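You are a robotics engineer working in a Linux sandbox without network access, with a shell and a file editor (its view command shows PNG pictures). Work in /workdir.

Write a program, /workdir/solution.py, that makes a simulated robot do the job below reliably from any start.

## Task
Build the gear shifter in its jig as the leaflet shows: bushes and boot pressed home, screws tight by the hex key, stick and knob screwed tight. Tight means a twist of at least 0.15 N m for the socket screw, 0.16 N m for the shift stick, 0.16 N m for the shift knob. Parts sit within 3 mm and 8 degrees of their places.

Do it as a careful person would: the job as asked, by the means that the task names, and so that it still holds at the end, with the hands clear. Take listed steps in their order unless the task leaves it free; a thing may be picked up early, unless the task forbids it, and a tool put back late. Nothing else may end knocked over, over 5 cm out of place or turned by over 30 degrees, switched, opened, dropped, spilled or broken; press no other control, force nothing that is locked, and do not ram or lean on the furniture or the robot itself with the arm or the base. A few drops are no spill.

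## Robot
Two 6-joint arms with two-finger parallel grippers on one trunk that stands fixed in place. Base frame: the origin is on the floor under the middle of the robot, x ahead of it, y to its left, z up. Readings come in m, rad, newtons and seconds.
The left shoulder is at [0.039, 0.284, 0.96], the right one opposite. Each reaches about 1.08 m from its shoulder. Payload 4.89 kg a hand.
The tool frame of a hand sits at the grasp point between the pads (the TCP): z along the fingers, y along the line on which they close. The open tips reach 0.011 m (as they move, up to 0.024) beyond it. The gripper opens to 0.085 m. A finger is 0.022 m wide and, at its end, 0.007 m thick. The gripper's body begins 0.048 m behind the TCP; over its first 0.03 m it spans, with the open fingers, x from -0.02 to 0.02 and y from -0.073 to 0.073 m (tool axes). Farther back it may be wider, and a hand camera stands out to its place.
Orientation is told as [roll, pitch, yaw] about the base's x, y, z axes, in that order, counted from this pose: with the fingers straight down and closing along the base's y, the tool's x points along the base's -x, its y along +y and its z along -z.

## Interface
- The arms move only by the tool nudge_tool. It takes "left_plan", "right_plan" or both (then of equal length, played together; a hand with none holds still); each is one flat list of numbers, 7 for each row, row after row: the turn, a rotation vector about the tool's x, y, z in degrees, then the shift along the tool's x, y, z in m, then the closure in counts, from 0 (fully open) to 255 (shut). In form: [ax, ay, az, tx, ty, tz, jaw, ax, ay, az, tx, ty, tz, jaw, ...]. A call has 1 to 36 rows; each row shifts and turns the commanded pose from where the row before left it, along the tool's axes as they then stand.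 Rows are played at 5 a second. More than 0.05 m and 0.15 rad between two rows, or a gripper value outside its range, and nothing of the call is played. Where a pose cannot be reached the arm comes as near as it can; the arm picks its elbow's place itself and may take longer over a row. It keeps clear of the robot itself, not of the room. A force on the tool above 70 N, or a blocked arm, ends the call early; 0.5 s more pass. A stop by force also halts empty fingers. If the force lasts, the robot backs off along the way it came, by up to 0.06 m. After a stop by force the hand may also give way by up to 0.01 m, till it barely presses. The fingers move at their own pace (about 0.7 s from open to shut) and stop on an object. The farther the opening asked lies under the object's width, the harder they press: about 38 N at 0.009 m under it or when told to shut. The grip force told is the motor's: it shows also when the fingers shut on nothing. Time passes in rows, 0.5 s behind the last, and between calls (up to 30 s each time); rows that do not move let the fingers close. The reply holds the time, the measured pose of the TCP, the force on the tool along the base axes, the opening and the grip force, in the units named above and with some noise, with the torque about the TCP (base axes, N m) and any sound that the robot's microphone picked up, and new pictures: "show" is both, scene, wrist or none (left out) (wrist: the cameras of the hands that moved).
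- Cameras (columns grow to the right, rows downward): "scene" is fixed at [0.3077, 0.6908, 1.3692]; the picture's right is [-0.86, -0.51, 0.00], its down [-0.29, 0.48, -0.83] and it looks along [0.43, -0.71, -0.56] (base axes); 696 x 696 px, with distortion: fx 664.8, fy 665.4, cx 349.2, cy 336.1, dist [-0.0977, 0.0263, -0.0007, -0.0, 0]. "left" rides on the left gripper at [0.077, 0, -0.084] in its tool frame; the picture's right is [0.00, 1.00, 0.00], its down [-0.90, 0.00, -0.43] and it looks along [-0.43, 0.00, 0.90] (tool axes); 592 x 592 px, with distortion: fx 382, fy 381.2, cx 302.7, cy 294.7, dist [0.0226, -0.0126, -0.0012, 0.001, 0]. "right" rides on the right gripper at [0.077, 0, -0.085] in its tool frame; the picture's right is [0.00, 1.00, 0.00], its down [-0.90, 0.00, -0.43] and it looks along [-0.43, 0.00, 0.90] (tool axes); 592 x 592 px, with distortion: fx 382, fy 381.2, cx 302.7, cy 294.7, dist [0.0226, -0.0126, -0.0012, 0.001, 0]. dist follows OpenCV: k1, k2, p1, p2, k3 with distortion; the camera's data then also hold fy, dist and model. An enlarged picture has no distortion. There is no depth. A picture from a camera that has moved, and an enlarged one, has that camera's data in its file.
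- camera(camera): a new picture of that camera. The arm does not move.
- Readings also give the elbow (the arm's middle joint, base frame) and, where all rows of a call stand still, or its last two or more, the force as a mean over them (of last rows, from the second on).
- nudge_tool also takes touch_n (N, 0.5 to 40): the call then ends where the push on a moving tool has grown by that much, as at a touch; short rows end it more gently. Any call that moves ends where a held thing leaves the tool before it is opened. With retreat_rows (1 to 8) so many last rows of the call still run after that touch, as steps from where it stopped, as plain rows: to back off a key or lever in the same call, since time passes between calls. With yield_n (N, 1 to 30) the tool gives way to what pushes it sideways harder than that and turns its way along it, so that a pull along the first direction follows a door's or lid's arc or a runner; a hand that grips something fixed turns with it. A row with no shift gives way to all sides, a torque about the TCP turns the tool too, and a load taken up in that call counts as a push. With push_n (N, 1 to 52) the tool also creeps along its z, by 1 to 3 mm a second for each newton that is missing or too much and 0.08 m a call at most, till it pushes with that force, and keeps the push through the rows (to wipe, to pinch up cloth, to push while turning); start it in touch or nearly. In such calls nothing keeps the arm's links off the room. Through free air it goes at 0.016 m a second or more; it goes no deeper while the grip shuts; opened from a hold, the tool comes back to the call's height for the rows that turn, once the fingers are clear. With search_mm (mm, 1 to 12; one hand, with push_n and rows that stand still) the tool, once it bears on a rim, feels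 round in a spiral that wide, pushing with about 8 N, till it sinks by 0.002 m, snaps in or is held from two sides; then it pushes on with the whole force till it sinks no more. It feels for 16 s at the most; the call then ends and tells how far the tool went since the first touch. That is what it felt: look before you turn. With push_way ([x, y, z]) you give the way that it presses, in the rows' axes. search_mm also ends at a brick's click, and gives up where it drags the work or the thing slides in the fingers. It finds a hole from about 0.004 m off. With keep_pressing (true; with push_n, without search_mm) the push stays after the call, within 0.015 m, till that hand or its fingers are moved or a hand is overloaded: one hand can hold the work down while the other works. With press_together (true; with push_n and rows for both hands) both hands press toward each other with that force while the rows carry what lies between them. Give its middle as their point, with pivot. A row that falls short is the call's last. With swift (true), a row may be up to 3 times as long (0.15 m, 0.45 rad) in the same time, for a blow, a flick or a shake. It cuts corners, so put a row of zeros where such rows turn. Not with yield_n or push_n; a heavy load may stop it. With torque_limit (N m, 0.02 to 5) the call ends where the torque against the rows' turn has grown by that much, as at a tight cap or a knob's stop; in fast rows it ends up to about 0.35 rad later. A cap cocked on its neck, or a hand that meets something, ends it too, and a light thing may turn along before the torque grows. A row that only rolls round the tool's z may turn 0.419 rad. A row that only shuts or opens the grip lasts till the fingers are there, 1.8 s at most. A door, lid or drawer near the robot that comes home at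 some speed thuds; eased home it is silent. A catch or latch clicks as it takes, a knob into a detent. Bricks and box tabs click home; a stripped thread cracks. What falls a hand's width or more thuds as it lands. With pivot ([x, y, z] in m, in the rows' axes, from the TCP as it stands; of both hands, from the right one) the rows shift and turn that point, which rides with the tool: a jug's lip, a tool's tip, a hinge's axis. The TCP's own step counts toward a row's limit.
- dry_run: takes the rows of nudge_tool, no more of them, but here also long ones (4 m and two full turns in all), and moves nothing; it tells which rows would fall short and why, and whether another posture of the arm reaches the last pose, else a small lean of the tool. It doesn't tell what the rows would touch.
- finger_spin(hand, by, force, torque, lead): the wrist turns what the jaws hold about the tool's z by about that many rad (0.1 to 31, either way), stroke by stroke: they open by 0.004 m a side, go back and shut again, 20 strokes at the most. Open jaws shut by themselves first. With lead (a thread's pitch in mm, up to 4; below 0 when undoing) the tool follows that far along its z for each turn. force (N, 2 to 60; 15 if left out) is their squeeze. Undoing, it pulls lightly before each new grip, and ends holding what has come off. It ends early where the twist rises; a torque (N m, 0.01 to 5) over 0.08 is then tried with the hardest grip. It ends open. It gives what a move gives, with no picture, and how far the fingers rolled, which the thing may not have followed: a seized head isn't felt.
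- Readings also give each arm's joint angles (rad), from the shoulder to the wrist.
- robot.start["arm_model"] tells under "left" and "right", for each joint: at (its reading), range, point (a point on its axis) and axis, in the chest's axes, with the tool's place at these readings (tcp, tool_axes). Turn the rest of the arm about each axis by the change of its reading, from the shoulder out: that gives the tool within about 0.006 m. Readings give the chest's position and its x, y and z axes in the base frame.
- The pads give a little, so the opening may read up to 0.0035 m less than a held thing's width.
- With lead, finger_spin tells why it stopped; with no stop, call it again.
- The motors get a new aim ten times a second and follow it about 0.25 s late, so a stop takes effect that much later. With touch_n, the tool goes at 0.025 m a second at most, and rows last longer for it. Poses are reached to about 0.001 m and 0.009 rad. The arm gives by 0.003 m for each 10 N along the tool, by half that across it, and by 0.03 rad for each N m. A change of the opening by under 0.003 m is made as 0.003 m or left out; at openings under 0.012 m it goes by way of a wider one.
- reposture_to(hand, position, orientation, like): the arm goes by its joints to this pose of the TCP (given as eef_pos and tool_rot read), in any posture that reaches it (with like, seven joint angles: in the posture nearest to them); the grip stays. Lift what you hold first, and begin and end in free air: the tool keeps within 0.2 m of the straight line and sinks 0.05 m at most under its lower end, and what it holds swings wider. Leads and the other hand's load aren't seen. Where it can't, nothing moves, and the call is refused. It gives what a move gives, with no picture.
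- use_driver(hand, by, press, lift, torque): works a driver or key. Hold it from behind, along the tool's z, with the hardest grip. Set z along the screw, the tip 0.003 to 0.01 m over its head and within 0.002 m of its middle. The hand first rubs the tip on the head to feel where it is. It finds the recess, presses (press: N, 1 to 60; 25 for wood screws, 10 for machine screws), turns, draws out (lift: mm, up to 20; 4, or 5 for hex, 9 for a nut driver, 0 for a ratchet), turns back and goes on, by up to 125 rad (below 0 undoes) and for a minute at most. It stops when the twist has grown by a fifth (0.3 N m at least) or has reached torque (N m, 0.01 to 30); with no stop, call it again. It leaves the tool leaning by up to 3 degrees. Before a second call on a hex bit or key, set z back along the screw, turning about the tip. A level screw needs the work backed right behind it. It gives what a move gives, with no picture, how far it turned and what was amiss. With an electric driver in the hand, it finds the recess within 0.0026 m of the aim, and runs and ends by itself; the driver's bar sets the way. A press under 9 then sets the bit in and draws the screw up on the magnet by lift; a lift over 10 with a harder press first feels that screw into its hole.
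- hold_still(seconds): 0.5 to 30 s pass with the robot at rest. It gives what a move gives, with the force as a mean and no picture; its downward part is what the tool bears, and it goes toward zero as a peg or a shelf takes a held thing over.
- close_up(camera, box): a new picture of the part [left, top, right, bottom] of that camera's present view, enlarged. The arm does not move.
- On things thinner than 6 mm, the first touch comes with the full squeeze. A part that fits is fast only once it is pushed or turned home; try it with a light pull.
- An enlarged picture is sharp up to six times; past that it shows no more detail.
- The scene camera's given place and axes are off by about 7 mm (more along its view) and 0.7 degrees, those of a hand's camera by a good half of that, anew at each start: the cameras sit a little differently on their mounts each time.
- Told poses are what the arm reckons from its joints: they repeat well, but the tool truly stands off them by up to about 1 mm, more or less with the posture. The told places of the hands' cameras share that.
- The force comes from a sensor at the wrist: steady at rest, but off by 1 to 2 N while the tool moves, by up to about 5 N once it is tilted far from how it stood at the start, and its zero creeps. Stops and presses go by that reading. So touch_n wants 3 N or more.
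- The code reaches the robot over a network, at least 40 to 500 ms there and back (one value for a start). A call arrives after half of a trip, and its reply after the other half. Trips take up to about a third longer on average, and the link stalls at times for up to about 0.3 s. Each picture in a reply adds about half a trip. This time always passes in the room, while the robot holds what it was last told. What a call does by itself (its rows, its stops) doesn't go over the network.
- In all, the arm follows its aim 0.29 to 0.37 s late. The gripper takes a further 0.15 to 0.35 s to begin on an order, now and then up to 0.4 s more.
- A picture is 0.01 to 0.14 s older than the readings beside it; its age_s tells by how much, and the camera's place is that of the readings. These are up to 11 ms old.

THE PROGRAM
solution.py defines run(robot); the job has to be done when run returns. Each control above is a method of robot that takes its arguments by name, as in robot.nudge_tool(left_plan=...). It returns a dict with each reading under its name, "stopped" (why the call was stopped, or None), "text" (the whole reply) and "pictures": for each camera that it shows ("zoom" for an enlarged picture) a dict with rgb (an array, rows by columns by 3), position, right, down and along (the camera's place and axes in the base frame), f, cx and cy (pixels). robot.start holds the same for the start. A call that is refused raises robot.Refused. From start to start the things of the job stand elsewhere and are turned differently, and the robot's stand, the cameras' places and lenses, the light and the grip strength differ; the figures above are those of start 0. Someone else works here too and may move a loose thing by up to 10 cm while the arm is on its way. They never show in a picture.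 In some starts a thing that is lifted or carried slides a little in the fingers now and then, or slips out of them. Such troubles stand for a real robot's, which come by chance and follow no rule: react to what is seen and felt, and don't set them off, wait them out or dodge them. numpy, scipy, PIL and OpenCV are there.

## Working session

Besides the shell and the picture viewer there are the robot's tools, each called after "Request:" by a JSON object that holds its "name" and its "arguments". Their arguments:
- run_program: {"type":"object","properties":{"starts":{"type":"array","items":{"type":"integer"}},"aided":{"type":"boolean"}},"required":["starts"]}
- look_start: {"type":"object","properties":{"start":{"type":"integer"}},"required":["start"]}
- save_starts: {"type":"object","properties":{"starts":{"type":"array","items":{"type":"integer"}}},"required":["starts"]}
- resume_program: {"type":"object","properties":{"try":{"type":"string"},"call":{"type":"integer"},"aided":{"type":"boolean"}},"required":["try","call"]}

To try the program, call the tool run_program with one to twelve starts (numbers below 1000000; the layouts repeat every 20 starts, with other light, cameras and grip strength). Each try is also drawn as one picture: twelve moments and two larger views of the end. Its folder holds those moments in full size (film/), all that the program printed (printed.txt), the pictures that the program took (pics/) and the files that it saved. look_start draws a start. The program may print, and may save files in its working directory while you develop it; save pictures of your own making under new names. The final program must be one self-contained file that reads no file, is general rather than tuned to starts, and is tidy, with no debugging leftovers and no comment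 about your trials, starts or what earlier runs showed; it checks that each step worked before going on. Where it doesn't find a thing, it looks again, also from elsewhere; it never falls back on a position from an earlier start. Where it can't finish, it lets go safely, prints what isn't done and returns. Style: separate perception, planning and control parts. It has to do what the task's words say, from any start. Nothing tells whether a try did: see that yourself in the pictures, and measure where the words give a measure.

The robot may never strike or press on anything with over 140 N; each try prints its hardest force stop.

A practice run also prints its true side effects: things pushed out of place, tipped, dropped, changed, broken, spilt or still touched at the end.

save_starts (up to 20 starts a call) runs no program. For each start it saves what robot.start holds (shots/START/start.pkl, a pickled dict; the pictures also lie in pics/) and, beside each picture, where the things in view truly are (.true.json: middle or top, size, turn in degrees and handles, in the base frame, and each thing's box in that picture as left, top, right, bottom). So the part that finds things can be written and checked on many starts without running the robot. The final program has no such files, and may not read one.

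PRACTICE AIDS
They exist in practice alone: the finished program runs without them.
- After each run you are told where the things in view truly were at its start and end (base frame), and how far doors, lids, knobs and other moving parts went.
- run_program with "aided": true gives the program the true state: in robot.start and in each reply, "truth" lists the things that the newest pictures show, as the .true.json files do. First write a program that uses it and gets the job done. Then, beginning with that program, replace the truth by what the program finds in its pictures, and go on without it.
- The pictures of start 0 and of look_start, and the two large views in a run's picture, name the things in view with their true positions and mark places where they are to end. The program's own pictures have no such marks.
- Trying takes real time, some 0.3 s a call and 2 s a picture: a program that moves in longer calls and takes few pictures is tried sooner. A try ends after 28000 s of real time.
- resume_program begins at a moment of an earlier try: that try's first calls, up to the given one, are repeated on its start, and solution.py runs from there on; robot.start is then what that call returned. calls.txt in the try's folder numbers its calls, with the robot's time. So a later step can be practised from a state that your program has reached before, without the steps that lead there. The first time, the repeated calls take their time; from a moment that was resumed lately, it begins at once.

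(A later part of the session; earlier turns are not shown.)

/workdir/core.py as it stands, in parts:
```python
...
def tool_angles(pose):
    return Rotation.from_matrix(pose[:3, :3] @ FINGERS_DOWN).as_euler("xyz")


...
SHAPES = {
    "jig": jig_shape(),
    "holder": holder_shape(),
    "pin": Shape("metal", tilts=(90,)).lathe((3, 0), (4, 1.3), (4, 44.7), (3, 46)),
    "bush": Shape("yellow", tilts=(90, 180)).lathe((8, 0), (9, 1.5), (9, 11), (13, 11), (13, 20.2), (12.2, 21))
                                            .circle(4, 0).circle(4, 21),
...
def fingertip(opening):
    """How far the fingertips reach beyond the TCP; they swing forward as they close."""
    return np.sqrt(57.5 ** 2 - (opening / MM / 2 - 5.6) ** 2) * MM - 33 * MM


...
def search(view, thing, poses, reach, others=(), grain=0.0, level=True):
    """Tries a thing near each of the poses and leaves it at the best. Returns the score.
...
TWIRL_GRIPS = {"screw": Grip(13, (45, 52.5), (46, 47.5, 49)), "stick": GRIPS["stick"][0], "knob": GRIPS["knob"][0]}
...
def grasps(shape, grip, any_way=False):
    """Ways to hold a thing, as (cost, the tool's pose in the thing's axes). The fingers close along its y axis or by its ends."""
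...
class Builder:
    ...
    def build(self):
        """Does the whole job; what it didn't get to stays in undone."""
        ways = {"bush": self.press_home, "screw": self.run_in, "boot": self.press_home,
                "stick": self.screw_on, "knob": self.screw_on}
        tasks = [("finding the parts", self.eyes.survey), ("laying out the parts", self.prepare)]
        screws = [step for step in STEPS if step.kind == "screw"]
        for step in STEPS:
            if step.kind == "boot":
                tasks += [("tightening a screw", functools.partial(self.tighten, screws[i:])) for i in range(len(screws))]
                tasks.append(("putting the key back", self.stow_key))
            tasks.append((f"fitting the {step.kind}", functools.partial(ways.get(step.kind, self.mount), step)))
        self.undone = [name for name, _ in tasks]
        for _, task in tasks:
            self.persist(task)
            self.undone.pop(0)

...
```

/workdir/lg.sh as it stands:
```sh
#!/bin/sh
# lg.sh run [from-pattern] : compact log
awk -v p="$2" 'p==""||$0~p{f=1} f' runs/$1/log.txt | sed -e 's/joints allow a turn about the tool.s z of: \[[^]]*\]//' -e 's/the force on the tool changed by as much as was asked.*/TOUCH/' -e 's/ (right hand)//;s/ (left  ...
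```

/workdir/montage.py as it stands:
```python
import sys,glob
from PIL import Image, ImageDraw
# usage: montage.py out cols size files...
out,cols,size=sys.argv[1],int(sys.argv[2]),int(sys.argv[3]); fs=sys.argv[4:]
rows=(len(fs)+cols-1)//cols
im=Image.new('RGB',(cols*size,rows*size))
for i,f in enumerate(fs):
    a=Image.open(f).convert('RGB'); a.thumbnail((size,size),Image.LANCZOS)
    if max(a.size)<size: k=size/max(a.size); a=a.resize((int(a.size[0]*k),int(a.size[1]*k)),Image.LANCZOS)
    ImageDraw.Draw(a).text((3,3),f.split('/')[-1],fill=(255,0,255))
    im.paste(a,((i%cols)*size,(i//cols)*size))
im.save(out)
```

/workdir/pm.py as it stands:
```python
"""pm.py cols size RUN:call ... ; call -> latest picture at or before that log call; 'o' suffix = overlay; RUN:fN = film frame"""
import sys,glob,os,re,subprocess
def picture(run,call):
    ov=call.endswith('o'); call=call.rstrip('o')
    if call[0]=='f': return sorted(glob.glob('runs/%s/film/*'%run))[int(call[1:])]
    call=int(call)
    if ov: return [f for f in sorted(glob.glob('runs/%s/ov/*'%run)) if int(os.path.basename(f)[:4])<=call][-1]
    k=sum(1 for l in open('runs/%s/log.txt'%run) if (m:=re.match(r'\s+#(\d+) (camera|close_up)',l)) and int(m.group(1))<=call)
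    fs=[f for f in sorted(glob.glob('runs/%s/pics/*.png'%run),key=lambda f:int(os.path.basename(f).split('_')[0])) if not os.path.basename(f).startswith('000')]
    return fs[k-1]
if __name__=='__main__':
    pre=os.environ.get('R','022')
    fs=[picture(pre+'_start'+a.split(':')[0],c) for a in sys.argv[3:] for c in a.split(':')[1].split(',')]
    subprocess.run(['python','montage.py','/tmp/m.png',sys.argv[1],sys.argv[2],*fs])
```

```bash
cd /workdir && sed -n 340,366p src/20_shapes.py; cat > tw.py <<'EOF'
import re,sys,glob,pickle,numpy as np
import core as C
R=sys.argv[1]
for d in sorted(glob.glob('runs/%s_start*'%R)):
    L=open(d+'/log.txt').read().split('\n')
    print(d)
    cur=None
    for i,l in enumerate(L):
        if '> plan_twirl' in l:
            if cur: print('   ',cur)
            cur=l.split('plan_twirl')[1].strip()+' :: '
            state=1; n=0
        elif cur and re.search(r' 2r j25[0-9] ',l):
            m=re.search(r'#(\d+).*-> \[\s*([-\d.]+)\s+([-\d.]+)\s+([-\d.]+)\s*\] \[\s*([-\d.]+)\s+([-\d.]+)\s+([-\d.]+)\s*\].* o([\d.]+) ',l)
            p=re.search(r'-> \[\s*([-\d.]+)\s+([-\d.]+)\s+([-\d.]+)\s*\]',L[i-1])
            if m and 'push' not in l and p:
                z=float(p.group(3)); pitch=np.radians(float(m.group(6)))
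                low=z-C.fingertip(0.013)*1000*np.cos(pitch)-11*abs(np.sin(pitch))
                cur+=' %.1f/%s'%(low,m.group(8)[:-2] if float(m.group(8))>11 else 'FAIL'+m.group(8)+'#'+m.group(1))
        elif cur and ('== saved' in l or 'Trouble' in l or 'Lost' in l):
            if len(cur.split('::')[1]): print('   ',cur[:230])
            cur=None
EOF
python tw.py 023 2>&1 | cut -c1-200
```

```text
def fingertip(opening):
    """How far the fingertips reach beyond the TCP; they swing forward as they close."""
    return np.sqrt(57.5 ** 2 - (opening / MM / 2 - 5.6) ** 2) * MM - 33 * MM


@functools.lru_cache(maxsize=64)
def gripper_blocks(opening_mm):
    """The gripper as blocks of eight corners each, in mm; the first four are the fingers."""
    inner, tip = opening_mm / 2, fingertip(opening_mm * MM) / MM

    def prism(half_x, *plan):
        return np.array([(x, y, z) for x in (-half_x, half_x) for y, z in plan], float)

    elbow = -72 - opening_mm / 4
    fingers = [prism(11, (inner, tip - 38), (inner, tip), (inner + 7.5, tip - 38), (inner + 7.5, tip)),
               prism(11, (inner + 7, tip - 40), (inner + 7, tip - 7), (inner + 14.5, tip - 40), (inner + 14.5, tip - 7))]
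    links = [prism(14, (inner + 2, tip - 56), (inner + 2, tip - 38), (inner + 33, tip - 62), (inner + 33, tip - 47)),
             prism(13, (52, elbow - 6), (inner + 18, tip - 52), (72, elbow - 4), (inner + 33, tip - 50)),
             prism(20, (7, -86), (inner + 2, tip - 44), (20, -90), (inner + 18, tip - 50))]
    body = [prism(17, (-42, -90), (-20, -49), (42, -90), (20, -49)),
            box_corners((-36, 36), (-36, 36), (-200, -96)), box_corners((-58, 58), (-58, 58), (-290, -195)),
            box_corners((-56, -30), (-18, 18), (-128, -82)), box_corners((62, 100), (-16, 16), (-122, -82))]
    return [block * (1, side, 1) for block in fingers + links for side in (-1, 1)] + body


runs/023_start40
    left c6.5 gap5.0 90 [  0. -18. -20.] ::  828.2/13 827.1/11 827.3/13 826.9/11 826.8/13 826.5/11 826.3/13 825.9/11 825.6/13 824.7/11 825.5/13 825.0/11 824.7/13 822.5/11 823.4/13
    left c7.2 gap3.5 150 [ -0. -12.  40.] ::  831.8/FAIL0.0#318
    left c7.2 gap3.5 150 [ -0. -12.  39.] ::  830.0/12 829.4/13 829.4/11 828.6/13 828.4/11 827.0/13 827.4/11
    left c7.5 gap5.0 90 [ -0.   6. 110.] ::  831.0/11 830.6/13 829.7/11 828.8/13 829.3/11 829.2/13 828.5/11 826.9/13 826.9/11 827.6/13 826.5/11 827.0/13 826.1/11 825.0/13 824.9/11
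    left c7.4 gap5.0 90 [  0.   6. -71.] ::  831.9/11 831.4/13 830.3/11 829.8/13 828.9/11 829.4/13 829.7/11 827.6/13 828.8/11 828.1/13 828.3/11 827.3/13 827.5/11 827.6/13 826.9/11
    left c2.8 gap5.0 180 [ 0.  0. 69.] :: 
    left c3.3 gap5.0 180 [ 0. -6. 70.] :: 
runs/023_start43
    left c6.9 gap5.0 90 [ -0. -12.  -9.] ::  827.8/13 827.7/11 826.6/13 826.6/11 826.4/13 825.1/11 825.9/13 825.4/11 824.7/13 824.5/11 824.5/13 824.4/11 823.9/13 823.7/11 823.1/13
    right c9.1 gap3.5 90 [  0. -42. 100.] ::  828.1/12 828.8/13 828.0/12 827.8/13 828.4/11 827.5/13 826.2/12 827.3/13 825.6/12 824.6/13 825.5/12 825.5/13 824.5/11 824.1/13 825.1/11
    left c9.8 gap3.5 120 [  0. -18.  40.] ::  830.0/11 829.5/11 828.0/11 827.8/11 826.9/11 826.7/11 825.7/11 826.0/11 826.1/11 825.1/11 825.6/11 824.2/11
    right c7.5 gap5.0 90 [  0. -12.  99.] ::  829.7/11 829.5/13 828.3/11 828.3/13 828.4/11 827.8/13 827.5/11 827.3/13 827.0/11 826.5/13 826.6/11 826.6/13 826.9/11 826.0/13 825.5/11
    left c4.7 gap5.0 120 [ -0. -30.  39.] :: 
    left c5.1 gap5.0 120 [  0. -30.  39.] :: 
runs/023_start45
    left c6.9 gap5.0 90 [  0. -12. -10.] ::  828.1/12 827.5/13 827.5/11 826.5/13 826.2/11 826.1/13 825.9/11 826.1/13 824.9/11 824.1/13 824.6/11 823.8/13 824.0/11 823.5/13 823.1/11
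    left c7.3 gap3.5 150 [  0. -12.  40.] ::  831.1/12 831.0/11 830.4/FAIL0.0#296
    left c7.2 gap3.5 150 [ -0. -12.  40.] ::  829.6/13 829.4/11 828.4/12 828.4/11 828.4/FAIL0.0#330
    left c7.2 gap3.5 150 [ -0. -12.  39.] ::  828.4/FAIL0.0#355
    left c7.2 gap3.5 150 [ -0. -12.  39.] ::  829.3/FAIL0.0#380
    left c7.2 gap3.5 150 [ -0. -12.  39.] ::  829.2/FAIL0.0#405
runs/023_start47
    left c6.9 gap5.0 90 [  0. -12. -10.] ::  827.5/13 826.3/11 826.5/13 826.3/11 825.7/13 825.1/11 824.8/13 824.5/11 824.6/13 824.2/11 824.1/13 823.4/11 823.5/13 823.2/11 823.1/13
    left c7.2 gap3.5 150 [ -0. -12.  40.] ::  832.6/FAIL0.0#287
    left c7.2 gap3.5 150 [ -0. -12.  40.] ::  832.4/FAIL0.0#302
    left c7.2 gap3.5 150 [ -0. -12.  40.] ::  831.9/FAIL0.0#327
    left c7.2 gap3.5 150 [ -0. -12.  40.] ::  831.6/FAIL0.0#352
    left c7.2 gap3.5 150 [ -0. -12.  40.] ::  831.2/13 829.7/13 829.0/11 829.3/13 829.0/11 827.4/13 828.1/11
    left c7.5 gap5.0 90 [  0.   6. 110.] ::  830.8/11 829.2/13 829.1/11 829.0/13 829.0/11 827.6/13 827.7/11 827.8/13 828.1/11 826.7/13 827.3/11 827.6/13 827.2/11 826.2/13 826.2/11
    right c7.5 gap5.0 90 [  0. -12. 100.] ::  830.2/FAIL0.0#507
    right c7.4 gap5.0 90 [ -0.  -6. 110.] ::  830.6/11 829.9/13 829.4/11 829.8/13 828.6/11 828.2/13 829.2/11 827.7/13 827.5/11 826.1/13 826.8/11 827.0/13
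    left c2.8 gap5.0 180 [ 0.  0. 69.] :: 
    left c3.2 gap5.0 180 [ 0. -6. 69.] :: 
runs/023_start48
    left c6.4 gap5.0 90 [ -0. -18. -20.] ::  826.3/12 826.9/11 825.3/13 826.2/11 825.6/13 825.3/11 824.4/13 824.9/11 824.0/13 823.2/11 822.4/13 822.7/11 823.1/13 822.3/11 822.2/13
    right c7.5 gap5.0 90 [  0.   6. -20.] ::  831.0/FAIL0.0#285
    right c7.5 gap5.0 90 [  0.   6. -20.] ::  831.5/FAIL0.0#300
    right c7.5 gap5.0 90 [  0.   6. -20.] ::  831.1/FAIL0.0#325
    right c8.0 gap3.5 180 [  0. -12. 150.] ::  827.8/11 827.7/11 826.7/11 826.6/11 825.4/11 825.0/11 824.5/11 823.5/11
    right c7.5 gap5.0 90 [  0. -12. 100.] ::  829.5/12 828.0/13 827.9/11 827.5/13 827.0/11 824.8/13 825.3/11 826.2/13 825.0/11 824.5/13 824.2/11 825.1/13 823.8/11 823.0/13 823.6/11
    right c7.2 gap5.0 90 [  0.  -6. 110.] ::  831.1/FAIL0.0#494
    right c7.2 gap5.0 90 [  0.  -6. 110.] ::  829.9/11 830.9/FAIL0.0#523
    right c7.2 gap5.0 90 [  0.  -6. 110.] ::  830.2/13 830.3/11 829.5/13 828.5/11 828.3/13 828.9/11 828.4/FAIL0.0#575
    right c7.2 gap5.0 90 [ -0.  -6. 110.] ::  827.8/13 828.2/11 827.9/13 826.5/11 827.3/FAIL0.0#616
runs/023_start49
    left c6.4 gap5.0 90 [  0. -18. -20.] ::  829.6/11 829.0/13 828.1/11 827.6/13 827.9/11 828.0/13 827.5/11 826.2/13 826.6/11 826.4/13 826.2/11 825.6/13 825.2/11 825.3/13 824.1/11
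    right c7.5 gap5.0 90 [  0.   6. -20.] ::  830.2/12 829.6/FAIL0.0#286
    right c7.5 gap5.0 90 [ -0.   6. -20.] ::  831.1/FAIL0.0#301
    right c7.5 gap5.0 90 [ -0.   6. -20.] ::  830.3/FAIL0.0#326
    right c7.5 gap5.0 90 [ -0.   6. -20.] ::  830.5/FAIL10.8#351 829.4/13 829.2/11 829.7/FAIL0.0#363
    right c7.5 gap5.0 90 [ -0.   6. -21.] ::  829.2/FAIL0.0#388
runs/023_start51
    left c7.2 gap3.5 150 [  0. -12.  40.] ::  830.9/FAIL0.0#203
    left c7.3 gap3.5 150 [  0. -12.  40.] ::  829.4/13 828.3/11 827.3/13 827.3/11 826.7/13 825.9/11 825.9/13
    left c6.5 gap5.0 90 [  0. -18. -20.] ::  829.1/11 827.3/13 827.1/11 826.0/13 826.1/11 825.9/13 825.5/11 825.5/13 825.7/11 825.1/13 824.9/11 823.9/13 823.9/11 823.4/13 823.5/11
    right c7.4 gap5.0 90 [  0.  -6. 110.] ::  830.3/13 829.9/11 828.9/13 829.1/11 827.6/13 828.0/11 827.8/13 827.7/11 827.3/13 826.5/11 826.5/13 825.6/11 825.2/13 825.6/11 825.1/13
    left c7.5 gap5.0 90 [  0.   6. 111.] ::  830.6/13 831.0/11 831.4/FAIL0.0#432
    left c7.5 gap5.0 90 [  0.   6. 110.] ::  830.2/13 829.4/11 828.7/13 828.4/11 828.0/13 827.8/11 827.4/13 828.0/11 827.3/13 827.1/11 826.4/13 825.9/11
    left c2.8 gap5.0 180 [ 0.  0. 70.] :: 
    left c2.8 gap5.0 180 [ 0.  0. 70.] :: 
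    left c3.3 gap5.0 180 [-0. -6. 70.] :: 
runs/023_start53
    left c6.5 gap5.0 90 [  0. -18. -20.] ::  827.4/12
    left c6.5 gap5.0 90 [  0. -18. -20.] ::  827.2/13
    left c6.5 gap5.0 90 [  0. -18. -20.] ::  827.2/11
    left c7.5 gap5.0 90 [  0. -12. -10.] ::  828.6/12 828.5/11 827.8/13 826.9/11
    left c7.5 gap5.0 90 [  0. -12. -10.] ::  827.5/13 827.4/11 826.8/13 826.7/11 825.9/13 825.4/11 825.2/13 825.2/11 824.4/13 824.9/11 824.4/13
    right c8.3 gap3.5 120 [ -0. -18. 101.] ::  830.8/11 828.7/11 828.9/11 829.4/11 828.4/11 828.0/11 827.8/11 827.2/11 827.2/11 826.4/11 827.0/11 824.9/11
    right c7.5 gap5.0 90 [  0. -12.  99.] ::  829.4/11 828.7/13 827.6/11 827.3/13 827.5/11 826.9/13 826.6/11 827.2/13 825.9/11 825.5/13 825.6/11 825.6/13 825.2/11 824.7/13 824.2/11
    left c3.4 gap5.0 150 [  0. -12.  49.] :: 
    left c3.9 gap5.0 150 [  0. -18.  50.] :: 
runs/023_start56
    left c7.1 gap5.0 90 [ -0. -12. -10.] ::  827.4/12 826.8/13 826.0/11 825.7/13 825.4/11 824.5/13 824.3/11 824.2/13 824.4/11 824.4/13 823.8/11 823.3/13 823.0/11 822.7/13 822.5/11
    right c8.9 gap3.5 150 [  0. -12. 100.] ::  829.1/13 829.0/11 828.3/13 827.2/11 827.1/13 826.9/11 825.1/13 825.2/11 824.7/13
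    right c9.3 gap5.0 60 [  0. -18.  80.] ::  828.1/11 828.1/11 827.4/11 827.4/11 827.3/11 826.9/11 827.2/11 826.5/11 826.2/11 825.8/11 825.8/11 826.2/11 826.5/11 825.7/11 824.9/11 825.0/11 825.4/11 8
    right c7.5 gap5.0 90 [  0. -12.  99.] ::  829.6/11 828.2/13 827.9/11 827.5/13 828.1/11 826.8/13 826.1/11 826.1/13 826.3/11 825.3/13 825.4/11 824.9/13 824.9/11 824.2/13 824.4/11
    right c4.4 gap5.0 120 [ -0. -24.  79.] :: 
    right c4.8 gap5.0 120 [  0. -30.  79.] :: 
runs/023_start57
    left c6.5 gap5.0 90 [  0. -18. -20.] ::  828.9/13 828.7/11 827.6/13 827.3/11 827.3/13 826.3/11 826.2/13 825.8/11 825.5/13 825.4/11 825.2/13 825.5/11 824.9/13 824.6/11 823.8/13
    left c7.5 gap5.0 90 [  0. -12. -11.] ::  829.4/12 827.9/11 828.7/13 827.6/11 827.7/13 827.2/11 826.7/13 827.3/11 826.8/13 826.0/11 825.8/13 825.2/11 825.8/13 824.2/11 825.0/13
    left c7.7 gap5.0 90 [  0.   6. 111.] ::  831.2/12 830.9/13 830.8/11 829.4/13 830.2/11 829.2/13 829.3/11 828.1/13 828.3/11 828.1/13 827.9/11 827.4/13 827.4/11 827.1/13 826.3/11
    right c7.5 gap5.0 90 [  0. -12.  99.] ::  829.6/11 828.1/13 827.4/11 827.5/13 827.4/11 827.6/13 827.3/11 826.6/13 826.0/11 826.4/13 826.1/11 825.4/13 825.6/11 824.7/13 823.8/11
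    left c3.4 gap5.0 180 [ 0.  0. 69.] :: 
    left c3.9 gap5.0 150 [ -0. -18.  50.] :: 
runs/023_start59
    left c7.5 gap5.0 90 [  0. -12. -10.] ::  829.0/12 828.6/11 828.3/13 828.0/11 827.7/13 826.4/11 827.0/13 826.4/11 826.7/13 825.6/11 826.1/13 825.8/11 825.5/13 825.0/11 824.3/13
    left c6.5 gap5.0 90 [  0. -18. -20.] ::  827.9/12 827.6/11 826.8/13 825.9/11 826.9/13 826.5/11 826.1/13 825.0/11 825.4/13 824.8/11 824.9/13 824.7/11 824.8/13 824.4/11 823.8/13
    right c7.2 gap5.0 90 [  0.  -6. 110.] ::  830.4/13 830.0/11 830.3/13 828.8/11 829.4/13 829.5/11 828.5/13 828.3/11 827.5/13 827.4/11 826.9/13 826.3/11 825.9/13 826.2/11 825.4/13
    left c7.5 gap5.0 90 [  0.   6. 110.] ::  831.5/11 831.1/13 830.5/11 830.7/13 830.1/11 830.0/13 827.2/11 828.9/13 829.0/11 828.4/13 828.1/11 827.7/FAIL0.0#485
    left c3.4 gap5.0 180 [ 0.  0. 70.] :: 
    left c3.9 gap5.0 150 [  0. -18.  50.] :: 
```

```bash
cd /workdir && W=170 ./lg.sh 023_start47 "#275 " | head -34; python - <<'EOF'
import core as C, numpy as np
g=C.TWIRL_GRIPS['screw']
for c,gr in C.grasps(C.SHAPES['screw'],g):
    p=C.tool_angles(gr)[1]/C.DEG
    if -20<p<=0.1: print('%.2f pitch %.0f'%(c,p),(gr[:3,3]*1000).round(1))
print(C.fingertip(0.013),C.fingertip(0.020),C.fingertip(0.023))
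EOF
```

```text
 #275 t682.6 R 29r j252 -> [846.3 26.4 895.2] [0.1 -11.7 80.1] F[-1. 0.1 0.5] T[-0.04 -0.15 -0.02] o12.8 g33 
 #276 close_up right
 fit screw 0.71 (847.4 29.1 828.0 | 0.1 -0.8 40.3) moved [0.09 -0.51 0.05]
 fit jig 0.55 (830.5 60.4 782.0 | -0.0 -0.0 -89.5) moved [0.78 1.25 0.47]
 #277 t684.1 R 2r j252 -> [847.4 26.3 892.9] [0.6 -11.2 80. ] F[-1.1 0.6 0.5] T[-0.1 -0.16 -0.03] o12.8 g33 
 #278 t688.2 R 17r j252 {'touch_n': 8.0} -> [847. 25.7 848.1] [0.6 -11.1 80. ] F[-2.8 -1. 4.9] T[-0.11 -0.14 0. ] o12.8 g33 
 > lower screw -1.2
 #279 t690.1 R 2r j193 -> [847. 25.7 848.2] [0.6 -11.1 80. ] F[-1.2 0.4 0.8] T[-0.08 -0.18 -0.02] o20.5 g0 
 #280 t691.9 R 5r j193 -> [846.6 25.8 875.9] [0.6 -11.1 80. ] F[-1.2 0.3 -0.4] T[-0.03 -0.18 -0.03] o20.9 g0 
 #281 close_up right
 > fit_height screw 0.0 score 0.37
 > plan_twirl left c7.2 gap3.5 150 [-0. -12. 40.]
 #282 t698.9 R 25r j193 -> [421. -458.9 1081.5] [-0.1 0. 0. ] F[-0.2 -0.1 -0.5] T[0.01 -0.01 -0.02] o20.5 g0 
 #283 t704.7 L 25r j195 -> [849.1 29.4 911.2] [0.2 -12.3 40.2] F[0.2 0.1 0.1] T[-0.02 0.04 0.04] o20.0 g0 
 #284 close_up left
 fit jig 0.58 (830.0 60.6 783.3 | -0.1 -0.2 -89.8) moved [0.6 0.61 1.04]
 #285 t706.5 L 4r j195 -> [847.8 30.2 882.8] [-0.1 -12. 39.8] F[0. 0.6 0.1] T[-0.09 0.01 0.02] o20.0 g0 
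 #286 t708.9 L 8r j195 {'touch_n': 8.0} -> [848. 29. 858.8] [-0.1 -12. 39.8] F[0.5 0.6 0.4] T[-0.09 0.1 0.04] o20.0 g0 
 #287 t710.5 L 2r j252 -> [847.9 29.7 860.2] [-0.1 -11.9 40.3] F[-0.1 0.3 2.7] T[-0.03 0.14 0.06] o0.0 g23 
 #288 t712.1 L 2r j195 -> [847.9 29.8 859.2] [-0.1 -11.9 40.3] F[1. -0.1 0.1] T[0.02 0.14 0.06] o20.0 g0 
 ~~~~^^
 File "/workdir/core.py", line 2581, in run_in
 arm, _ = self.twirl(screw, step, angle, EASY_TWIST)
 ~~~~~~~~~~^^^^^^^^^^^^^^^^^^^^^^^^^^^^^^^^
 File "/workdir/core.py", line 2564, in twirl
 raise Lost(thing, "can't be gripped on its thread")
core.Lost: the screw can't be gripped on its thread

fitting the screw: the screw can't be gripped on its thread
 #289 t714.2 L 7r j195 -> [847.7 29.6 898.7] [-0.1 -11.9 40.3] F[0.9 0.5 -1. ] T[-0.06 0.14 0.03] o20.0 g0 
 #290 t716.5 L 8r j0 -> [799.3 -1.2 955.8] [0.1 -12.1 32.4] F[0.8 0.3 -0.1] T[-0.05 0.15 0.04] o85.1 g0 
 #291 camera left
 #292 t720.3 L 14r j0 -> [714.1 71.3 914.3] [0.1 -35.8 -17.7] F[1.2 -0.5 1. ] T[0.11 0.28 0.05] o85.1 g0 
 #293 camera left
0.80 pitch -18 [-3.3  0.  72.7]
1.34 pitch -18 [-2.1  0.  74.2]
1.83 pitch -18 [-0.6  0.  75.7]
0.75 pitch -12 [-2.7  0.  72.2]
1.29 pitch -12 [-2.   0.  73.7]
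1.91 pitch -12 [ 0.   0.  75.2]
0.67 pitch -6 [-1.5  0.  71.5]
1.17 pitch -6 [-1.3  0.  73. ]
1.83 pitch -6 [-0.9  0.  74.5]
0.69 pitch 0 [-0.   0.  70.5]
1.21 pitch 0 [-0.  0. 72.]
1.70 pitch 0 [-0.   0.  73.5]
0.024492956090289883 0.024331405006331387 0.024196503389630385
```

```bash
cd /workdir && cat > zs.py <<'EOF'
import re,sys,glob,numpy as np
R=sys.argv[1]
for d in sorted(glob.glob('runs/%s_start*'%R)):
    L=open(d+'/log.txt').read().split('\n')
    z=None; side=None; out={'L':[],'R':[]}; tw={'L':[],'R':[]}; pend=False
    for l in L:
        m=re.search(r'#\d+ t[\d.]+ ([LR]) ',l)
        if m: side=m.group(1)
        m=re.search(r'fit jig [\d.]+ \(\s*([-\d.]+)\s+([-\d.]+)\s+([-\d.]+)',l)
        if m:
            z=float(m.group(3))
            if pend: tw[side].append(z-781); pend=False
        if 'plan_twirl' in l: pend=True
        m=re.search(r'> lower (\w+) ([-\d.]+)',l)
        if m and z: out[side].append('%s %.1f/%.1f'%(m.group(1)[:3],z-781,z-781+float(m.group(2))))
    print(d[-7:])
    for s in 'LR': print('  ',s,', '.join(out[s]),'| twirl',' '.join('%.1f'%v for v in tw[s]))
EOF
python zs.py 023 | cut -c1-250; grep -n "def calibrated" -A42 src/30_perception.py; grep -n "^def refine" -A50 src/30_perception.py
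```

```text
start40
   L bus 0.8/9.0, cup 1.2/4.8, cap 0.8/1.3, col 0.7/1.5, pla 1.0/1.9, boo 1.8/1.8 | twirl 1.6 1.8 1.8 1.3 1.4 0.8 1.0
   R pin 0.4/-0.2, pin 0.1/0.1, bus 0.7/0.8, lev 0.2/0.9, rin 0.5/-1.9, scr 0.9/-0.1, scr 0.6/-0.3, scr 0.7/-0.1, scr 0.7/0.5, sti 0.7/0.4, kno 0.6/0.6 | twirl 
start43
   L bus 1.1/1.1, cup 0.4/0.5, lev 0.7/1.2, col 0.9/0.7, pla 0.6/1.1, boo 0.6/1.0 | twirl 1.0 1.4 0.6 1.1
   R pin 0.9/0.4, pin 0.6/0.4, bus 0.9/1.6, cap 1.3/0.7, rin 1.1/-1.3, scr 1.3/0.3, scr 1.4/0.8, scr 1.2/0.0, scr 1.8/0.4, sti 1.0/0.7, kno 0.6/1.4 | twirl 1.6 1.3
start45
   L pin 0.8/0.6, bus 1.0/1.6, bus 0.4/1.0, cup 0.8/0.5, cap 1.1/0.7, col 0.9/0.7, pla 0.5/1.5, scr 1.3/0.8 | twirl 1.0 1.4 1.3 1.5 1.4 1.3
   R pin 0.4/0.5, lev 0.3/0.5, rin 0.3/-2.8, scr 0.7/0.1 | twirl 
start47
   L bus 1.2/2.0, cup 1.0/0.5, cap 1.4/1.2, col 1.0/1.6, pla 1.1/1.6, boo 1.7/3.5 | twirl 1.1 2.3 2.4 2.3 2.4 2.4 1.0 1.6 1.6
   R pin 0.7/0.2, pin 0.5/0.5, bus 1.3/1.3, lev 0.6/1.2, rin 0.0/-3.4, scr 0.7/0.1, scr 1.0/-0.2, scr 1.0/-0.1, scr 1.5/-0.1, sti 0.5/0.2, kno 0.2/0.9 | twirl 1.6 1.7
start48
   L cup -0.3/-0.8, cap 0.4/-0.0, col 0.7/0.1, pla 0.3/0.5 | twirl 0.0
   R pin 0.1/-0.1, pin 0.0/0.0, bus 0.1/0.6, bus 0.4/0.9, lev 0.6/1.0, rin 0.2/-2.3, scr 0.6/0.1, scr 0.6/-0.4, scr 0.4/-0.1, scr 1.1/-0.2 | twirl 0.9 0.9 0.9 1.1 0.6 1.1 1.1 1.1 1.1
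start49
   L lev 2.0/2.2, cap 1.6/2.0, pla 1.6/2.9 | twirl 2.8
   R pin 0.3/-0.1, pin 0.1/-0.4, bus -0.1/0.5, bus 0.7/0.1, cup 0.1/-0.5, rin 0.3/-3.4, col 0.2/0.1, scr 1.4/-0.2, scr 0.7/0.1 | twirl 0.6 0.7 0.7 0.7 0.7
start51
   L bus 0.4/1.4, cup 0.4/-0.0, lev 0.4/1.2, cap 0.1/-0.2, col 0.6/0.5, pla 0.4/1.1, boo 1.2/0.7 | twirl 0.4 0.5 1.2 1.0 1.4 0.6 0.9
   R pin 0.1/-0.7, pin 0.4/-0.2, bus 1.4/1.3, rin 0.3/-3.4, scr 0.8/0.1, scr 1.6/-0.4, scr -0.1/-0.4, scr 0.9/-0.5, sti 0.7/0.2, kno 0.1/0.7 | twirl 0.2
start53
   L lev -4.3/-6.7, cup 0.5/-0.1, lev 0.8/17.7, lev -0.3/13.5, lev 0.7/7.2, lev 0.4/1.0, cap 0.8/0.4, col 0.7/0.1, pla 0.4/0.9, boo 1.1/0.4 | twirl 1.2 1.0 1.1 0.7 0.6 0.5 1.0
   R pin 1.1/0.7, pin 0.7/0.6, bus 1.0/1.7, bus 0.4/1.5, rin 0.9/-2.2, scr 1.9/0.4, scr 1.1/0.6, scr 1.1/0.5, scr 1.3/0.3, sti 1.2/1.4, kno 0.6/1.6 | twirl 1.3 1.2
start56
   L cup 0.4/0.4, cap 1.0/0.4, pla 0.3/0.9, boo 0.8/1.2 | twirl 0.9
   R pin 0.5/-0.1, pin 0.1/0.0, bus 0.6/0.9, bus 0.9/1.0, lev 0.3/0.3, rin 0.6/-3.1, col 0.6/0.8, scr 0.7/-0.2, scr 0.8/0.1, scr 0.8/-0.0, scr 1.4/-0.1, sti 0.6/0.2, kno 0.8/0.9 | twirl 1.0 1.1 0.9 0.6 1.0
start57
   L bus 1.5/2.7, cup 1.3/1.0, cap 0.9/1.3, pla 1.1/2.0, boo 1.9/0.9 | twirl 2.3 1.3 1.1 1.1 1.5
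   R pin 1.6/0.8, pin 1.3/1.3, bus 1.5/1.6, lev 1.2/2.0, rin 1.3/-1.4, col 0.9/1.4, scr 2.3/1.5, scr 1.4/1.2, scr 1.8/1.4, scr 1.7/1.3, sti 1.4/1.7, kno 1.2/2.2 | twirl 1.4
start59
   L lev 0.2/1.4, cap 0.7/0.6, col 0.9/0.6, pla 0.1/0.8, boo 1.0/4.0 | twirl 0.9 1.2 0.8 1.2 1.0
   R pin 0.1/0.2, pin 0.3/-0.1, bus 0.5/0.9, bus 0.4/0.4, cup -0.1/-0.1, rin 0.1/-2.5, scr 0.7/-0.2, scr 0.8/-0.4, scr 0.4/-0.3, scr 0.3/-0.4, sti 0.6/1.6, kno 0.5/0.5 | twirl 0.2
389:def calibrated(views, jig, others):
390-    """The correction of a camera's pose under which all its views of the jig agree. Leaves the jig there."""
391-    level = upright((*jig.pose[:2, 3], BENCH_HEIGHT + JIG_HEIGHT), yaw_of(jig.pose))
392-    seen = []
393-    for view in views:
394-        jig.pose = level
395-        home_in(view, jig, 20 * MM, 4 * DEG, others)
396-        support = refine([view], jig, (5, 5, 5, 1, 1, 1), others, spreads=(10, 6, 4, 2.5, 1.5, 1))
397-        if support > 0.3:
398-            seen.append((view, inverse(view.camera) @ jig.pose))
399-    if len(seen) < 3:
400-        raise Trouble("the jig can't be made out")
401-    marks = box_corners((-40, 40), (-30, 30), (-20, 0)) * MM
402-
403-    def poses(x):
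404-        return make_pose(x[:3] * MM, turn(x[3:6] * DEG)), level @ make_pose(x[6:9] * MM, turn(x[9:] * DEG))
405-
406-    def misses(x):
407-        correction, pose = poses(x)
408-        gaps = [apply(view.told @ correction @ local, marks) - apply(pose, marks) for view, local in seen]
409-        return np.append(np.ravel(gaps) / (0.5 * MM), x / (3, 3, 5, 0.6, 0.6, 0.6, 50, 50, 0.8, 0.1, 0.1, 10))
410-
411-    correction, jig.pose = poses(least_squares(misses, np.zeros(12), loss="soft_l1").x)
412-    return correction
413-
414-
415-def fit_in_hand(view, thing, tool, others):
416-    """Finds how a thing sits in the fingers, where it may have slid or swung. Returns the share of its edges found."""
417-    expected, axes = thing.pose, tool[:3, :3]
418-    slack, spreads = (0.4, 0.25, 0.4, 0.5, 1.0, 0.5), (3, 2, 1.5, 1)
419-    support = refine([view], thing, slack, others, axes, spreads)
420-    if support < 0.65:
421-        as_gripped = thing.pose
422-        step = 1.5 * MM / max(np.linalg.norm(apply(expected, thing.shape.corners) - tool[:3, 3], axis=1).max(), 0.03)
423-        poses = [shifted(turned_about(expected, tool[:3, 3], axes[:, 1] * swing), -slide * UP)
424-                 for swing in np.arange(-6, 7) * step * (thing.kind != "knob") for slide in np.arange(0, 12, 1.5) * MM]
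425-        search(view, thing, poses, 0.8 * MM, others, 0.3 * MM, level=False)
426-        moved = refine([view], thing, slack, others, axes, spreads)
427-        if moved > support + 0.08:
428-            return moved
429-        thing.pose = as_gripped
430-    return support
431-
236:def refine(views, thing, slack, others=(), axes=np.eye(3), spreads=(4, 2.5, 1.5, 1), expected=None, pivot=None):
237-    """Draws a thing onto the edges in the views. Returns the share of its edges that were found.
238-
239-    slack tells how far it may be from the expected pose: three shifts in mm and three turns in
240-    degrees, along the given axes and about its middle or a pivot in its own axes. spreads tell
241-    how far, in pixels, each round looks for edges.
242-    """
243-    origin = thing.pose if expected is None else expected
244-    pivot = thing.shape.middle if pivot is None else pivot
245-    now, pivot = apply(thing.pose, pivot), apply(origin, pivot)
246-    scale = np.repeat([MM, DEG], 3) * slack
247-
248-    def placed(x):
249-        return shifted(turned_about(origin, pivot, axes @ (x * scale)[3:]), axes @ (x * scale)[:3])
250-
251-    x = np.append(axes.T @ (now - pivot), axes.T @ turn_vector(thing.pose[:3, :3] @ origin[:3, :3].T)) / scale
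252-    support = 0.0
253-    for spread in spreads:
254-        findings, nudges = [], [placed(x + 0.01 * step) @ inverse(thing.pose) for step in np.eye(6)]
255-        for view in views:
256-            points, tangents = visible_edges(view, thing.family(), others)
257-            if len(points) >= 8:
258-                pixels, normals = edge_normals(view, points, tangents)
259-                slopes = [((view.project(apply(nudge, points)) - pixels) * normals).sum(1) / 0.01 for nudge in nudges]
260-                doubt = np.maximum(SHAPE_ERROR / view.pixel_size(points), 0.7) ** 2 * max(1.0, len(points) / 80)
261-                findings.append((*edges_beside(view, pixels, normals, spread), np.transpose(slopes), doubt))
262-        if not findings:
263-            return 0.0
264-        offsets, strengths, slopes, doubt = map(np.concatenate, zip(*findings))
265-        change = np.zeros(6)
266-        for _ in range(12):
267-            pulls = strengths * np.exp(-0.5 * ((offsets - (slopes @ change)[:, None]) / spread) ** 2)
268-            shares = pulls / (pulls.sum(1, keepdims=True) + 0.25) / doubt[:, None]
269-            change = np.linalg.solve(slopes.T @ (slopes * shares.sum(1, keepdims=True)) + np.eye(6),
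270-                                     slopes.T @ (shares * offsets).sum(1) - x)
271-        x += change
272-        thing.pose, support = placed(x), pulls.max(1).sum() / (len(pulls) + 10)
273-    return support
274-
275-
276-def best_first(finds):
277-    """What was found, from pairs of a score and a find."""
278-    return [find for _, find in sorted(finds, key=lambda pair: -pair[0])]
279-
280-
281-def spun(thing, pose, angles, axis=UP):
282-    """The pose turned about the thing's middle by each of the angles."""
283-    return [turned_about(pose, apply(pose, thing.shape.middle), axis * angle) for angle in angles]
284-
285-
286-def home_in(view, thing, reach, yaw_reach, others=()):
```

```bash
cd /workdir && W=175 ./lg.sh 023_start53 "plan_twirl" | head -16; echo; for s in 40 43 47 51 53 56 57 59; do echo "== $s"; grep -E "> wind|== saved" runs/023_start$s/log.txt | awk '/== saved/{ if($0~/tightening|stick|knob/) print $3, $5,$6,$7, "n=" n, last, "t",$(NF-6); n=0; next} {n++; last=$4" "$6}' | tr '\n' ';' | sed "s/'//g;s/[{}]//g;s/tightening a screw/T/g;s/fitting the //g"; echo; done
```

```text
 > plan_twirl left c6.5 gap5.0 90 [0. -18. -20.]
 #307 t823.0 R 24r j193 -> [418.3 -458.8 1078.7] [0.2 -0.1 0. ] F[0.9 0.2 -0.3] T[0.01 0.13 0.03] o20.4 g0 
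 #308 t828.6 L 24r j186 -> [810.9 43.3 909.5] [0.1 -17.9 -19.8] F[-0.8 0.5 0.1] T[-0.05 -0.11 0.01] o23.6 g0 
 #309 close_up left
 fit jig 0.62 (830.5 9.1 782.2 | -0.2 0.1 -90.0) moved [0.63 -0.26 0.74]
 #310 t830.4 L 4r j186 -> [810.1 42.8 879. ] [0.1 -17.9 -19.8] F[-0.2 -0.1 -0.2] T[0.02 -0.05 0.03] o23.6 g0 
 #311 t832.8 L 8r j186 {'touch_n': 8.0} -> [809.6 43.7 854.1] [0.1 -17.9 -19.8] F[-0.3 0.4 -0.4] T[-0.04 -0.09 0.01] o23.6 g0 
 #312 t834.5 L 2r j252 -> [809.5 43.5 854.1] [0.1 -17.9 -19.8] F[-0.8 -0.5 -0.1] T[-0.08 -0.03 -0.02] o12.8 g42 
 #313 t837.7 L 12r j252 {'push_n': 2.8, 'torque_limit': 0.15, way} -> [814.6 45.9 853.6] [0.1 -18.1 -109.6] F[-1.1 0.5 2.7] T[-0.14 -0.11 0.08] o11.6 g42 
 #314 t839.2 L 4r j252 -> [814.9 45.8 853.6] [0.1 -18.2 -113.7] F[-1.3 0.2 3.3] T[-0.11 -0.1 0.07] o11.6 g42 
 > wind turned 94 twist 0.12 zero [-0.91 1.33 0.8 -0.13 -0.19 -0.04]
 #315 t840.8 L 2r j186 -> [815.1 45.7 852.5] [0.1 -18.2 -113.7] F[-0.6 1.1 0.7] T[-0.11 -0.09 0.05] o23.6 g0 
 > run_down screw turned 94 left 5.1
 #316 t842.6 L 5r j186 -> [814.8 45.9 876.8] [0.1 -18.2 -113.7] F[-0.6 1.2 -0.1] T[-0.15 -0.07 0.05] o23.6 g0 
 #317 close_up left
 fit jig 0.60 (830.7 9.6 782.5 | -0.0 0.1 -90.3) moved [0.93 0.22 1.02]

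== 40
s17 T n=2 33 0.39 t 1503;s18 T n=4 109 0.33 t 1622;s19 T n=3 15 0.44 t 1693;s20 T n=2 39 0.39 t 1755;s23 stick n=8 121 0.27 t 2008;s24 knob n=12 146 0.55 t 2258;
== 43
s17 T n=2 31 0.41 t 1555;s18 T n=2 43 0.38 t 1645;s19 T n=2 69 0.56 t 1707;s20 T n=2 22 0.35 t 1769;s23 stick n=12 81 0.28 t 2069;s24 knob n=18 78 0.45 t 2379;
== 47
s17 T n=2 55 0.36 t 1480;s18 T n=5 124 0.65 t 1625;s19 T n=2 61 0.39 t 1673;s20 T n=4 30 0.39 t 1784;s23 stick n=8 122 0.27 t 2017;s24 knob n=12 130 0.53 t 2247;
== 51
s17 T n=4 86 0.39 t 1359;s18 T n=2 92 0.34 t 1446;s19 T n=1 126 0.40 t 1490;s20 T n=4 35 0.40 t 1588;s23 stick n=8 114 0.26 t 1826;s24 knob n=12 142 0.68 t 2059;
== 53
s17 T n=11 88 0.41 t 1733;s18 T n=1 131 0.33 t 1770;s19 T n=1 109 0.37 t 1802;s20 T n=2 41 0.42 t 1859;s23 stick n=10 14 0.27 t 2128;s24 knob n=14 157 0.42 t 2398;
== 56
s17 T n=2 69 0.36 t 1355;s18 T n=2 74 0.62 t 1416;s19 T n=3 24 0.40 t 1481;s20 T n=2 29 0.44 t 1532;s23 stick n=12 65 0.35 t 1787;s24 knob n=18 55 0.45 t 2036;
== 57
s17 T n=2 38 0.38 t 1351;s18 T n=1 125 0.38 t 1396;s19 T n=2 63 0.40 t 1452;s20 T n=2 42 0.37 t 1507;s23 stick n=8 105 0.26 t 1748;s24 knob n=14 153 0.43 t 1999;
== 59
s17 T n=3 46 0.50 t 1261;s18 T n=1 119 0.35 t 1298;s19 T n=1 165 0.50 t 1342;s20 T n=5 41 0.35 t 1463;s23 stick n=8 138 0.27 t 1706;s24 knob n=14 154 0.51 t 1976;
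```

```bash
cd /workdir && for s in 40 56; do echo "=== $s"; W=170 ./lg.sh 023_start$s | grep -B14 -m1 "could not be gripped" | grep -v "^ *File\|~~\|\^^" ; done; echo "=== 51"; W=170 ./lg.sh 023_start51 | grep -B16 -m1 "no free way" 
```

```text
=== 40
 plan collar left 1.1 w56 gap6.0 [0. -6. 24.]
 #165 t450.2 R 25r j132 -> [418.8 -459.4 1080.1] [-0.1 -0.2 -0.1] F[0.9 -0.2 -1.9] T[0.04 0.12 -0.01] o41.3 g0 
 #166 t455.8 L 23r j0 -> [823.9 265.8 837.3] [0.1 -6. 24. ] F[0.2 -0.2 0. ] T[0.04 0.05 0.01] o85.3 g0 
 #167 close_up left
 fit collar 0.85 (825.2 265.9 740.2 | -0.0 -0.0 23.8) moved [-0.06 -0.1 0.18]
 #168 t458.1 L 4r j52 -> [824.1 266.2 801.4] [0.1 -6. 24. ] F[-0.1 0.3 0.4] T[-0.06 0. -0.02] o68.5 g0 
 #169 t460.4 L 6r j52 {'touch_n': 8.0} -> [824.9 265.9 783.4] [0.4 -6.1 24. ] F[0.2 -0.5 0.4] T[0.03 0.05 0. ] o68.5 g0 stopped in row 6: TOUCH
 #170 t461.7 L 2r j52 -> [824.9 265.9 783.5] [0.4 -6.1 24. ] F[-0.1 -0.3 0.3] T[0. 0.03 0. ] o68.5 g0 
 #171 t463.4 L 4r j52 -> [824.7 265.9 806.1] [0.3 -6.1 24. ] F[-0.4 0.9 -0.9] T[-0.13 -0.06 -0.03] o68.5 g0 
 try: return task()
 arm = self.fetch(thing, planner)
 raise Lost(thing, "could not be gripped")
=== 56
 plan cap right 1.5 w36 gap6.0 [0. -12. 30.]
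 #131 t319.5 R 15r j0 -> [776.2 90.5 825.8] [0.1 -11.7 30. ] F[-0.2 -0.7 0.2] T[0.08 -0.02 0.04] o85.3 g0 
 #132 close_up right
 fit cap 0.83 (779.3 93.1 739.5 | 0.0 -0.0 0.1) moved [0.26 0.12 -0.47]
 #133 t321.4 R 5r j113 -> [775.3 90.6 783.8] [0.1 -11.7 30. ] F[-0.6 -0.5 -0.2] T[0.08 -0.11 0.03] o47.2 g0 
 #134 t323.1 R 5r j113 {'touch_n': 8.0} -> [775.4 90.5 766.3] [0.1 -11.7 30. ] F[-0.5 -0.5 0. ] T[0.06 -0.07 0.03] o47.2 g0 
 #135 t324.9 R 2r j183 -> [775.4 90.5 766.3] [0.1 -11.7 30. ] F[-0.7 -0.5 0. ] T[0.05 -0.08 0.02] o23.9 g0 
 #136 t326.4 R 2r j113 -> [775.4 90.5 766.3] [0.1 -11.7 30. ] F[-0.7 -0.5 0.2] T[0.05 -0.09 0.03] o47.2 g0 
 #137 t327.9 R 4r j113 -> [775.4 90.8 784.4] [0.1 -11.7 30. ] F[-0.7 -0.6 -0.5] T[0.07 -0.13 -0.02] o47.2 g0 
 try: return task()
 arm = self.fetch(thing, planner)
 raise Lost(thing, "could not be gripped")
=== 51
 fit stick 0.67 (831.9 59.6 869.2 | 0.8 -0.1 -80.6) moved [0.38 0.34 0.41]
 fit jig 0.54 (829.9 61.2 781.7 | 0.1 -0.1 90.1) moved [1.11 -0.62 0.29]
 #732 t1679.9 R 2r j237 -> [827.7 58.7 932.4] [0.7 -11.6 29.8] F[0.7 -0.3 -0.6] T[0.02 0.12 0.05] o18.0 g34 
 #733 t1681.8 R 6r j237 {'touch_n': 8.0} -> [828.5 58.6 920.1] [0.7 -11.6 29.8] F[0.8 -0.5 3.7] T[0.02 0.18 0.04] o18.0 g34 
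 > lower stick -0.5
 #734 t1685.0 R 10r j237 {'push_n': 2.9758645839475886, 'torque_limit': 0.12, way} -> [828. 60.9 919.8] [0.5 -11.6 -39.9] F[3.4 -1.5 3. ] T[-0.01 0.22 0.06] o18.0 g33 
 #735 t1687.6 R 2r j177 -> [828.1 60.8 919.9] [0.5 -11.6 -39.8] F[0.5 -0.4 0.7] T[0.08 0.1 0.03] o26.6 g0 
 #736 t1689.3 R 5r j177 -> [827.9 61.5 950.6] [0.6 -11.6 -39.8] F[0.7 -0.2 -0.2] T[0.01 0.1 0.02] o26.6 g0 
 #737 close_up right
 > fit_height stick 0.0 score 0.65
 > plan_twirl left c2.8 gap5.0 180 [0. 0. 70.]
 ~~~~^^^^^^
 File "/workdir/core.py", line 1897, in move
 return self.play(plan_route(self.side, self.pose, goal, self.skin(), self.bench.obstacles(self.load), step), rest)
 ~~~~~~~~~~^^^^^^^^^^^^^^^^^^^^^^^^^^^^^^^^^^^^^^^^^^^^^^^^^^^^^^^^^^^^^^^^^^^^^^^^^^^^^^^^
 File "/workdir/core.py", line 1467, in plan_route
 raise Trouble("there is no free way for the arm")
```

```bash
cd /workdir && W=150 ./lg.sh 023_start51 "#738 " | head -5; echo "=== 40"; W=150 ./lg.sh 023_start40 "#172 " | grep -v "^ *fit" | head -24; R=023 python pm.py 3 420 40:167o,173,175
```

```text
 #738 t1694.0 R 7r j177 -> [825.7 60.9 985.4] [0.9 -11.7 -39.8] F[0.5 -0.5 -0.2] T[0.07 0.07 0.03] o26.6 g0 right hand out of reach, approached as far
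 > plan_twirl left c2.8 gap5.0 180 [0. 0. 70.]
 #739 t1699.6 R 22r j177 -> [420. -461.6 1075.1] [0.4 -0.7 0.1] F[1. 0.4 -0.2] T[-0.04 0.17 -0.01] o26.6 g0 
 #740 t1704.8 L 22r j171 -> [831.1 61.9 974.1] [0.2 -0.2 70.3] F[0.6 1. 0.6] T[-0.15 0.08 0.01] o28.1 g0 
 #741 close_up left
=== 40
 #172 t465.7 L 7r j52 -> [824.2 266.1 845.5] [0.3 -6.1 24. ] F[0.1 -0.2 -1.1] T[0.02 0.01 -0.01] o68.5 g0 
 #173 t468.9 L 11r j0 -> [813.9 267.6 962.3] [-0.1 -0.2 -1.7] F[0.5 0.1 -0.8] T[-0.02 0.07 -0.02] o85.3 g0 
 #174 camera left
 #175 t474.5 L 21r j0 -> [852.4 404.6 913.3] [0.2 -36.2 -101.7] F[1.9 0.4 -1.5] T[-0.18 0.21 -0.14] o85.3 g0 
 #176 camera left
 #177 t480.8 L 24r j0 -> [758.3 100.3 1118.7] [0.2 1.9 -0.2] F[0.5 0. -0.1] T[0. 0.07 -0.01] o85.3 g0 
 #178 camera left
 #179 t484.4 L 11r j0 -> [759.9 361. 1118.8] [-0.2 2. 0.2] F[0.3 0.3 -0.7] T[-0.03 0.04 -0.01] o85.3 g0 
 #180 camera left
 #181 t488.3 L 12r j0 -> [419.7 460.7 1079.4] [-0.2 0. 0.1] F[-0.5 0.2 -0.8] T[-0.04 -0.08 -0.01] o85.3 g0 
 #182 t491.8 R 13r j0 -> [759.6 -379.4 1119.7] [-0.3 2. -0.2] F[-0.3 -0.7 -0.2] T[0.1 -0.04 0.01] o85.3 g0 
 #183 camera right
 #184 t495.1 R 9r j0 -> [759.1 -119.4 1119. ] [-0.3 1.9 -0.2] F[1. -0.9 0.3] T[0.14 0.13 -0.01] o85.3 g0 
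 #185 camera right
 > detect collar True ['0.75 [762. 307. 756.] 0']
 #186 t501.5 R 16r j0 -> [419.3 -460.3 1079.9] [-0.2 0.1 -0.1] F[-0.4 -0.6 0.2] T[0.08 -0.06 0.01] o85.3 g0 
 #187 t507.4 L 25r j0 -> [774.6 246.1 867.2] [0. -35.7 101.7] F[-0.5 -0.2 0.9] T[-0.07 -0.01 -0.06] o85.3 g0 
 #188 close_up left
 #189 t512.9 L 20r j0 -> [778.1 307.6 881.7] [-0.1 -0.3 1.9] F[-0.4 -0.7 -0.5] T[0.09 -0.06 -0.02] o85.3 g0 
 #190 close_up left
 #191 t519.6 L 26r j0 -> [814.9 340.2 867.5] [-0.1 -35.8 -148.3] F[1.6 -0.8 -1.5] T[0.04 0.27 -0.11] o85.3 g0 
 #192 close_up left
 > fit_resting collar 0.72 mid [762.7 305.7 756.1] tilt 0
 plan collar left 1.3 w56 gap6.0 [0. -6. 44.]
```

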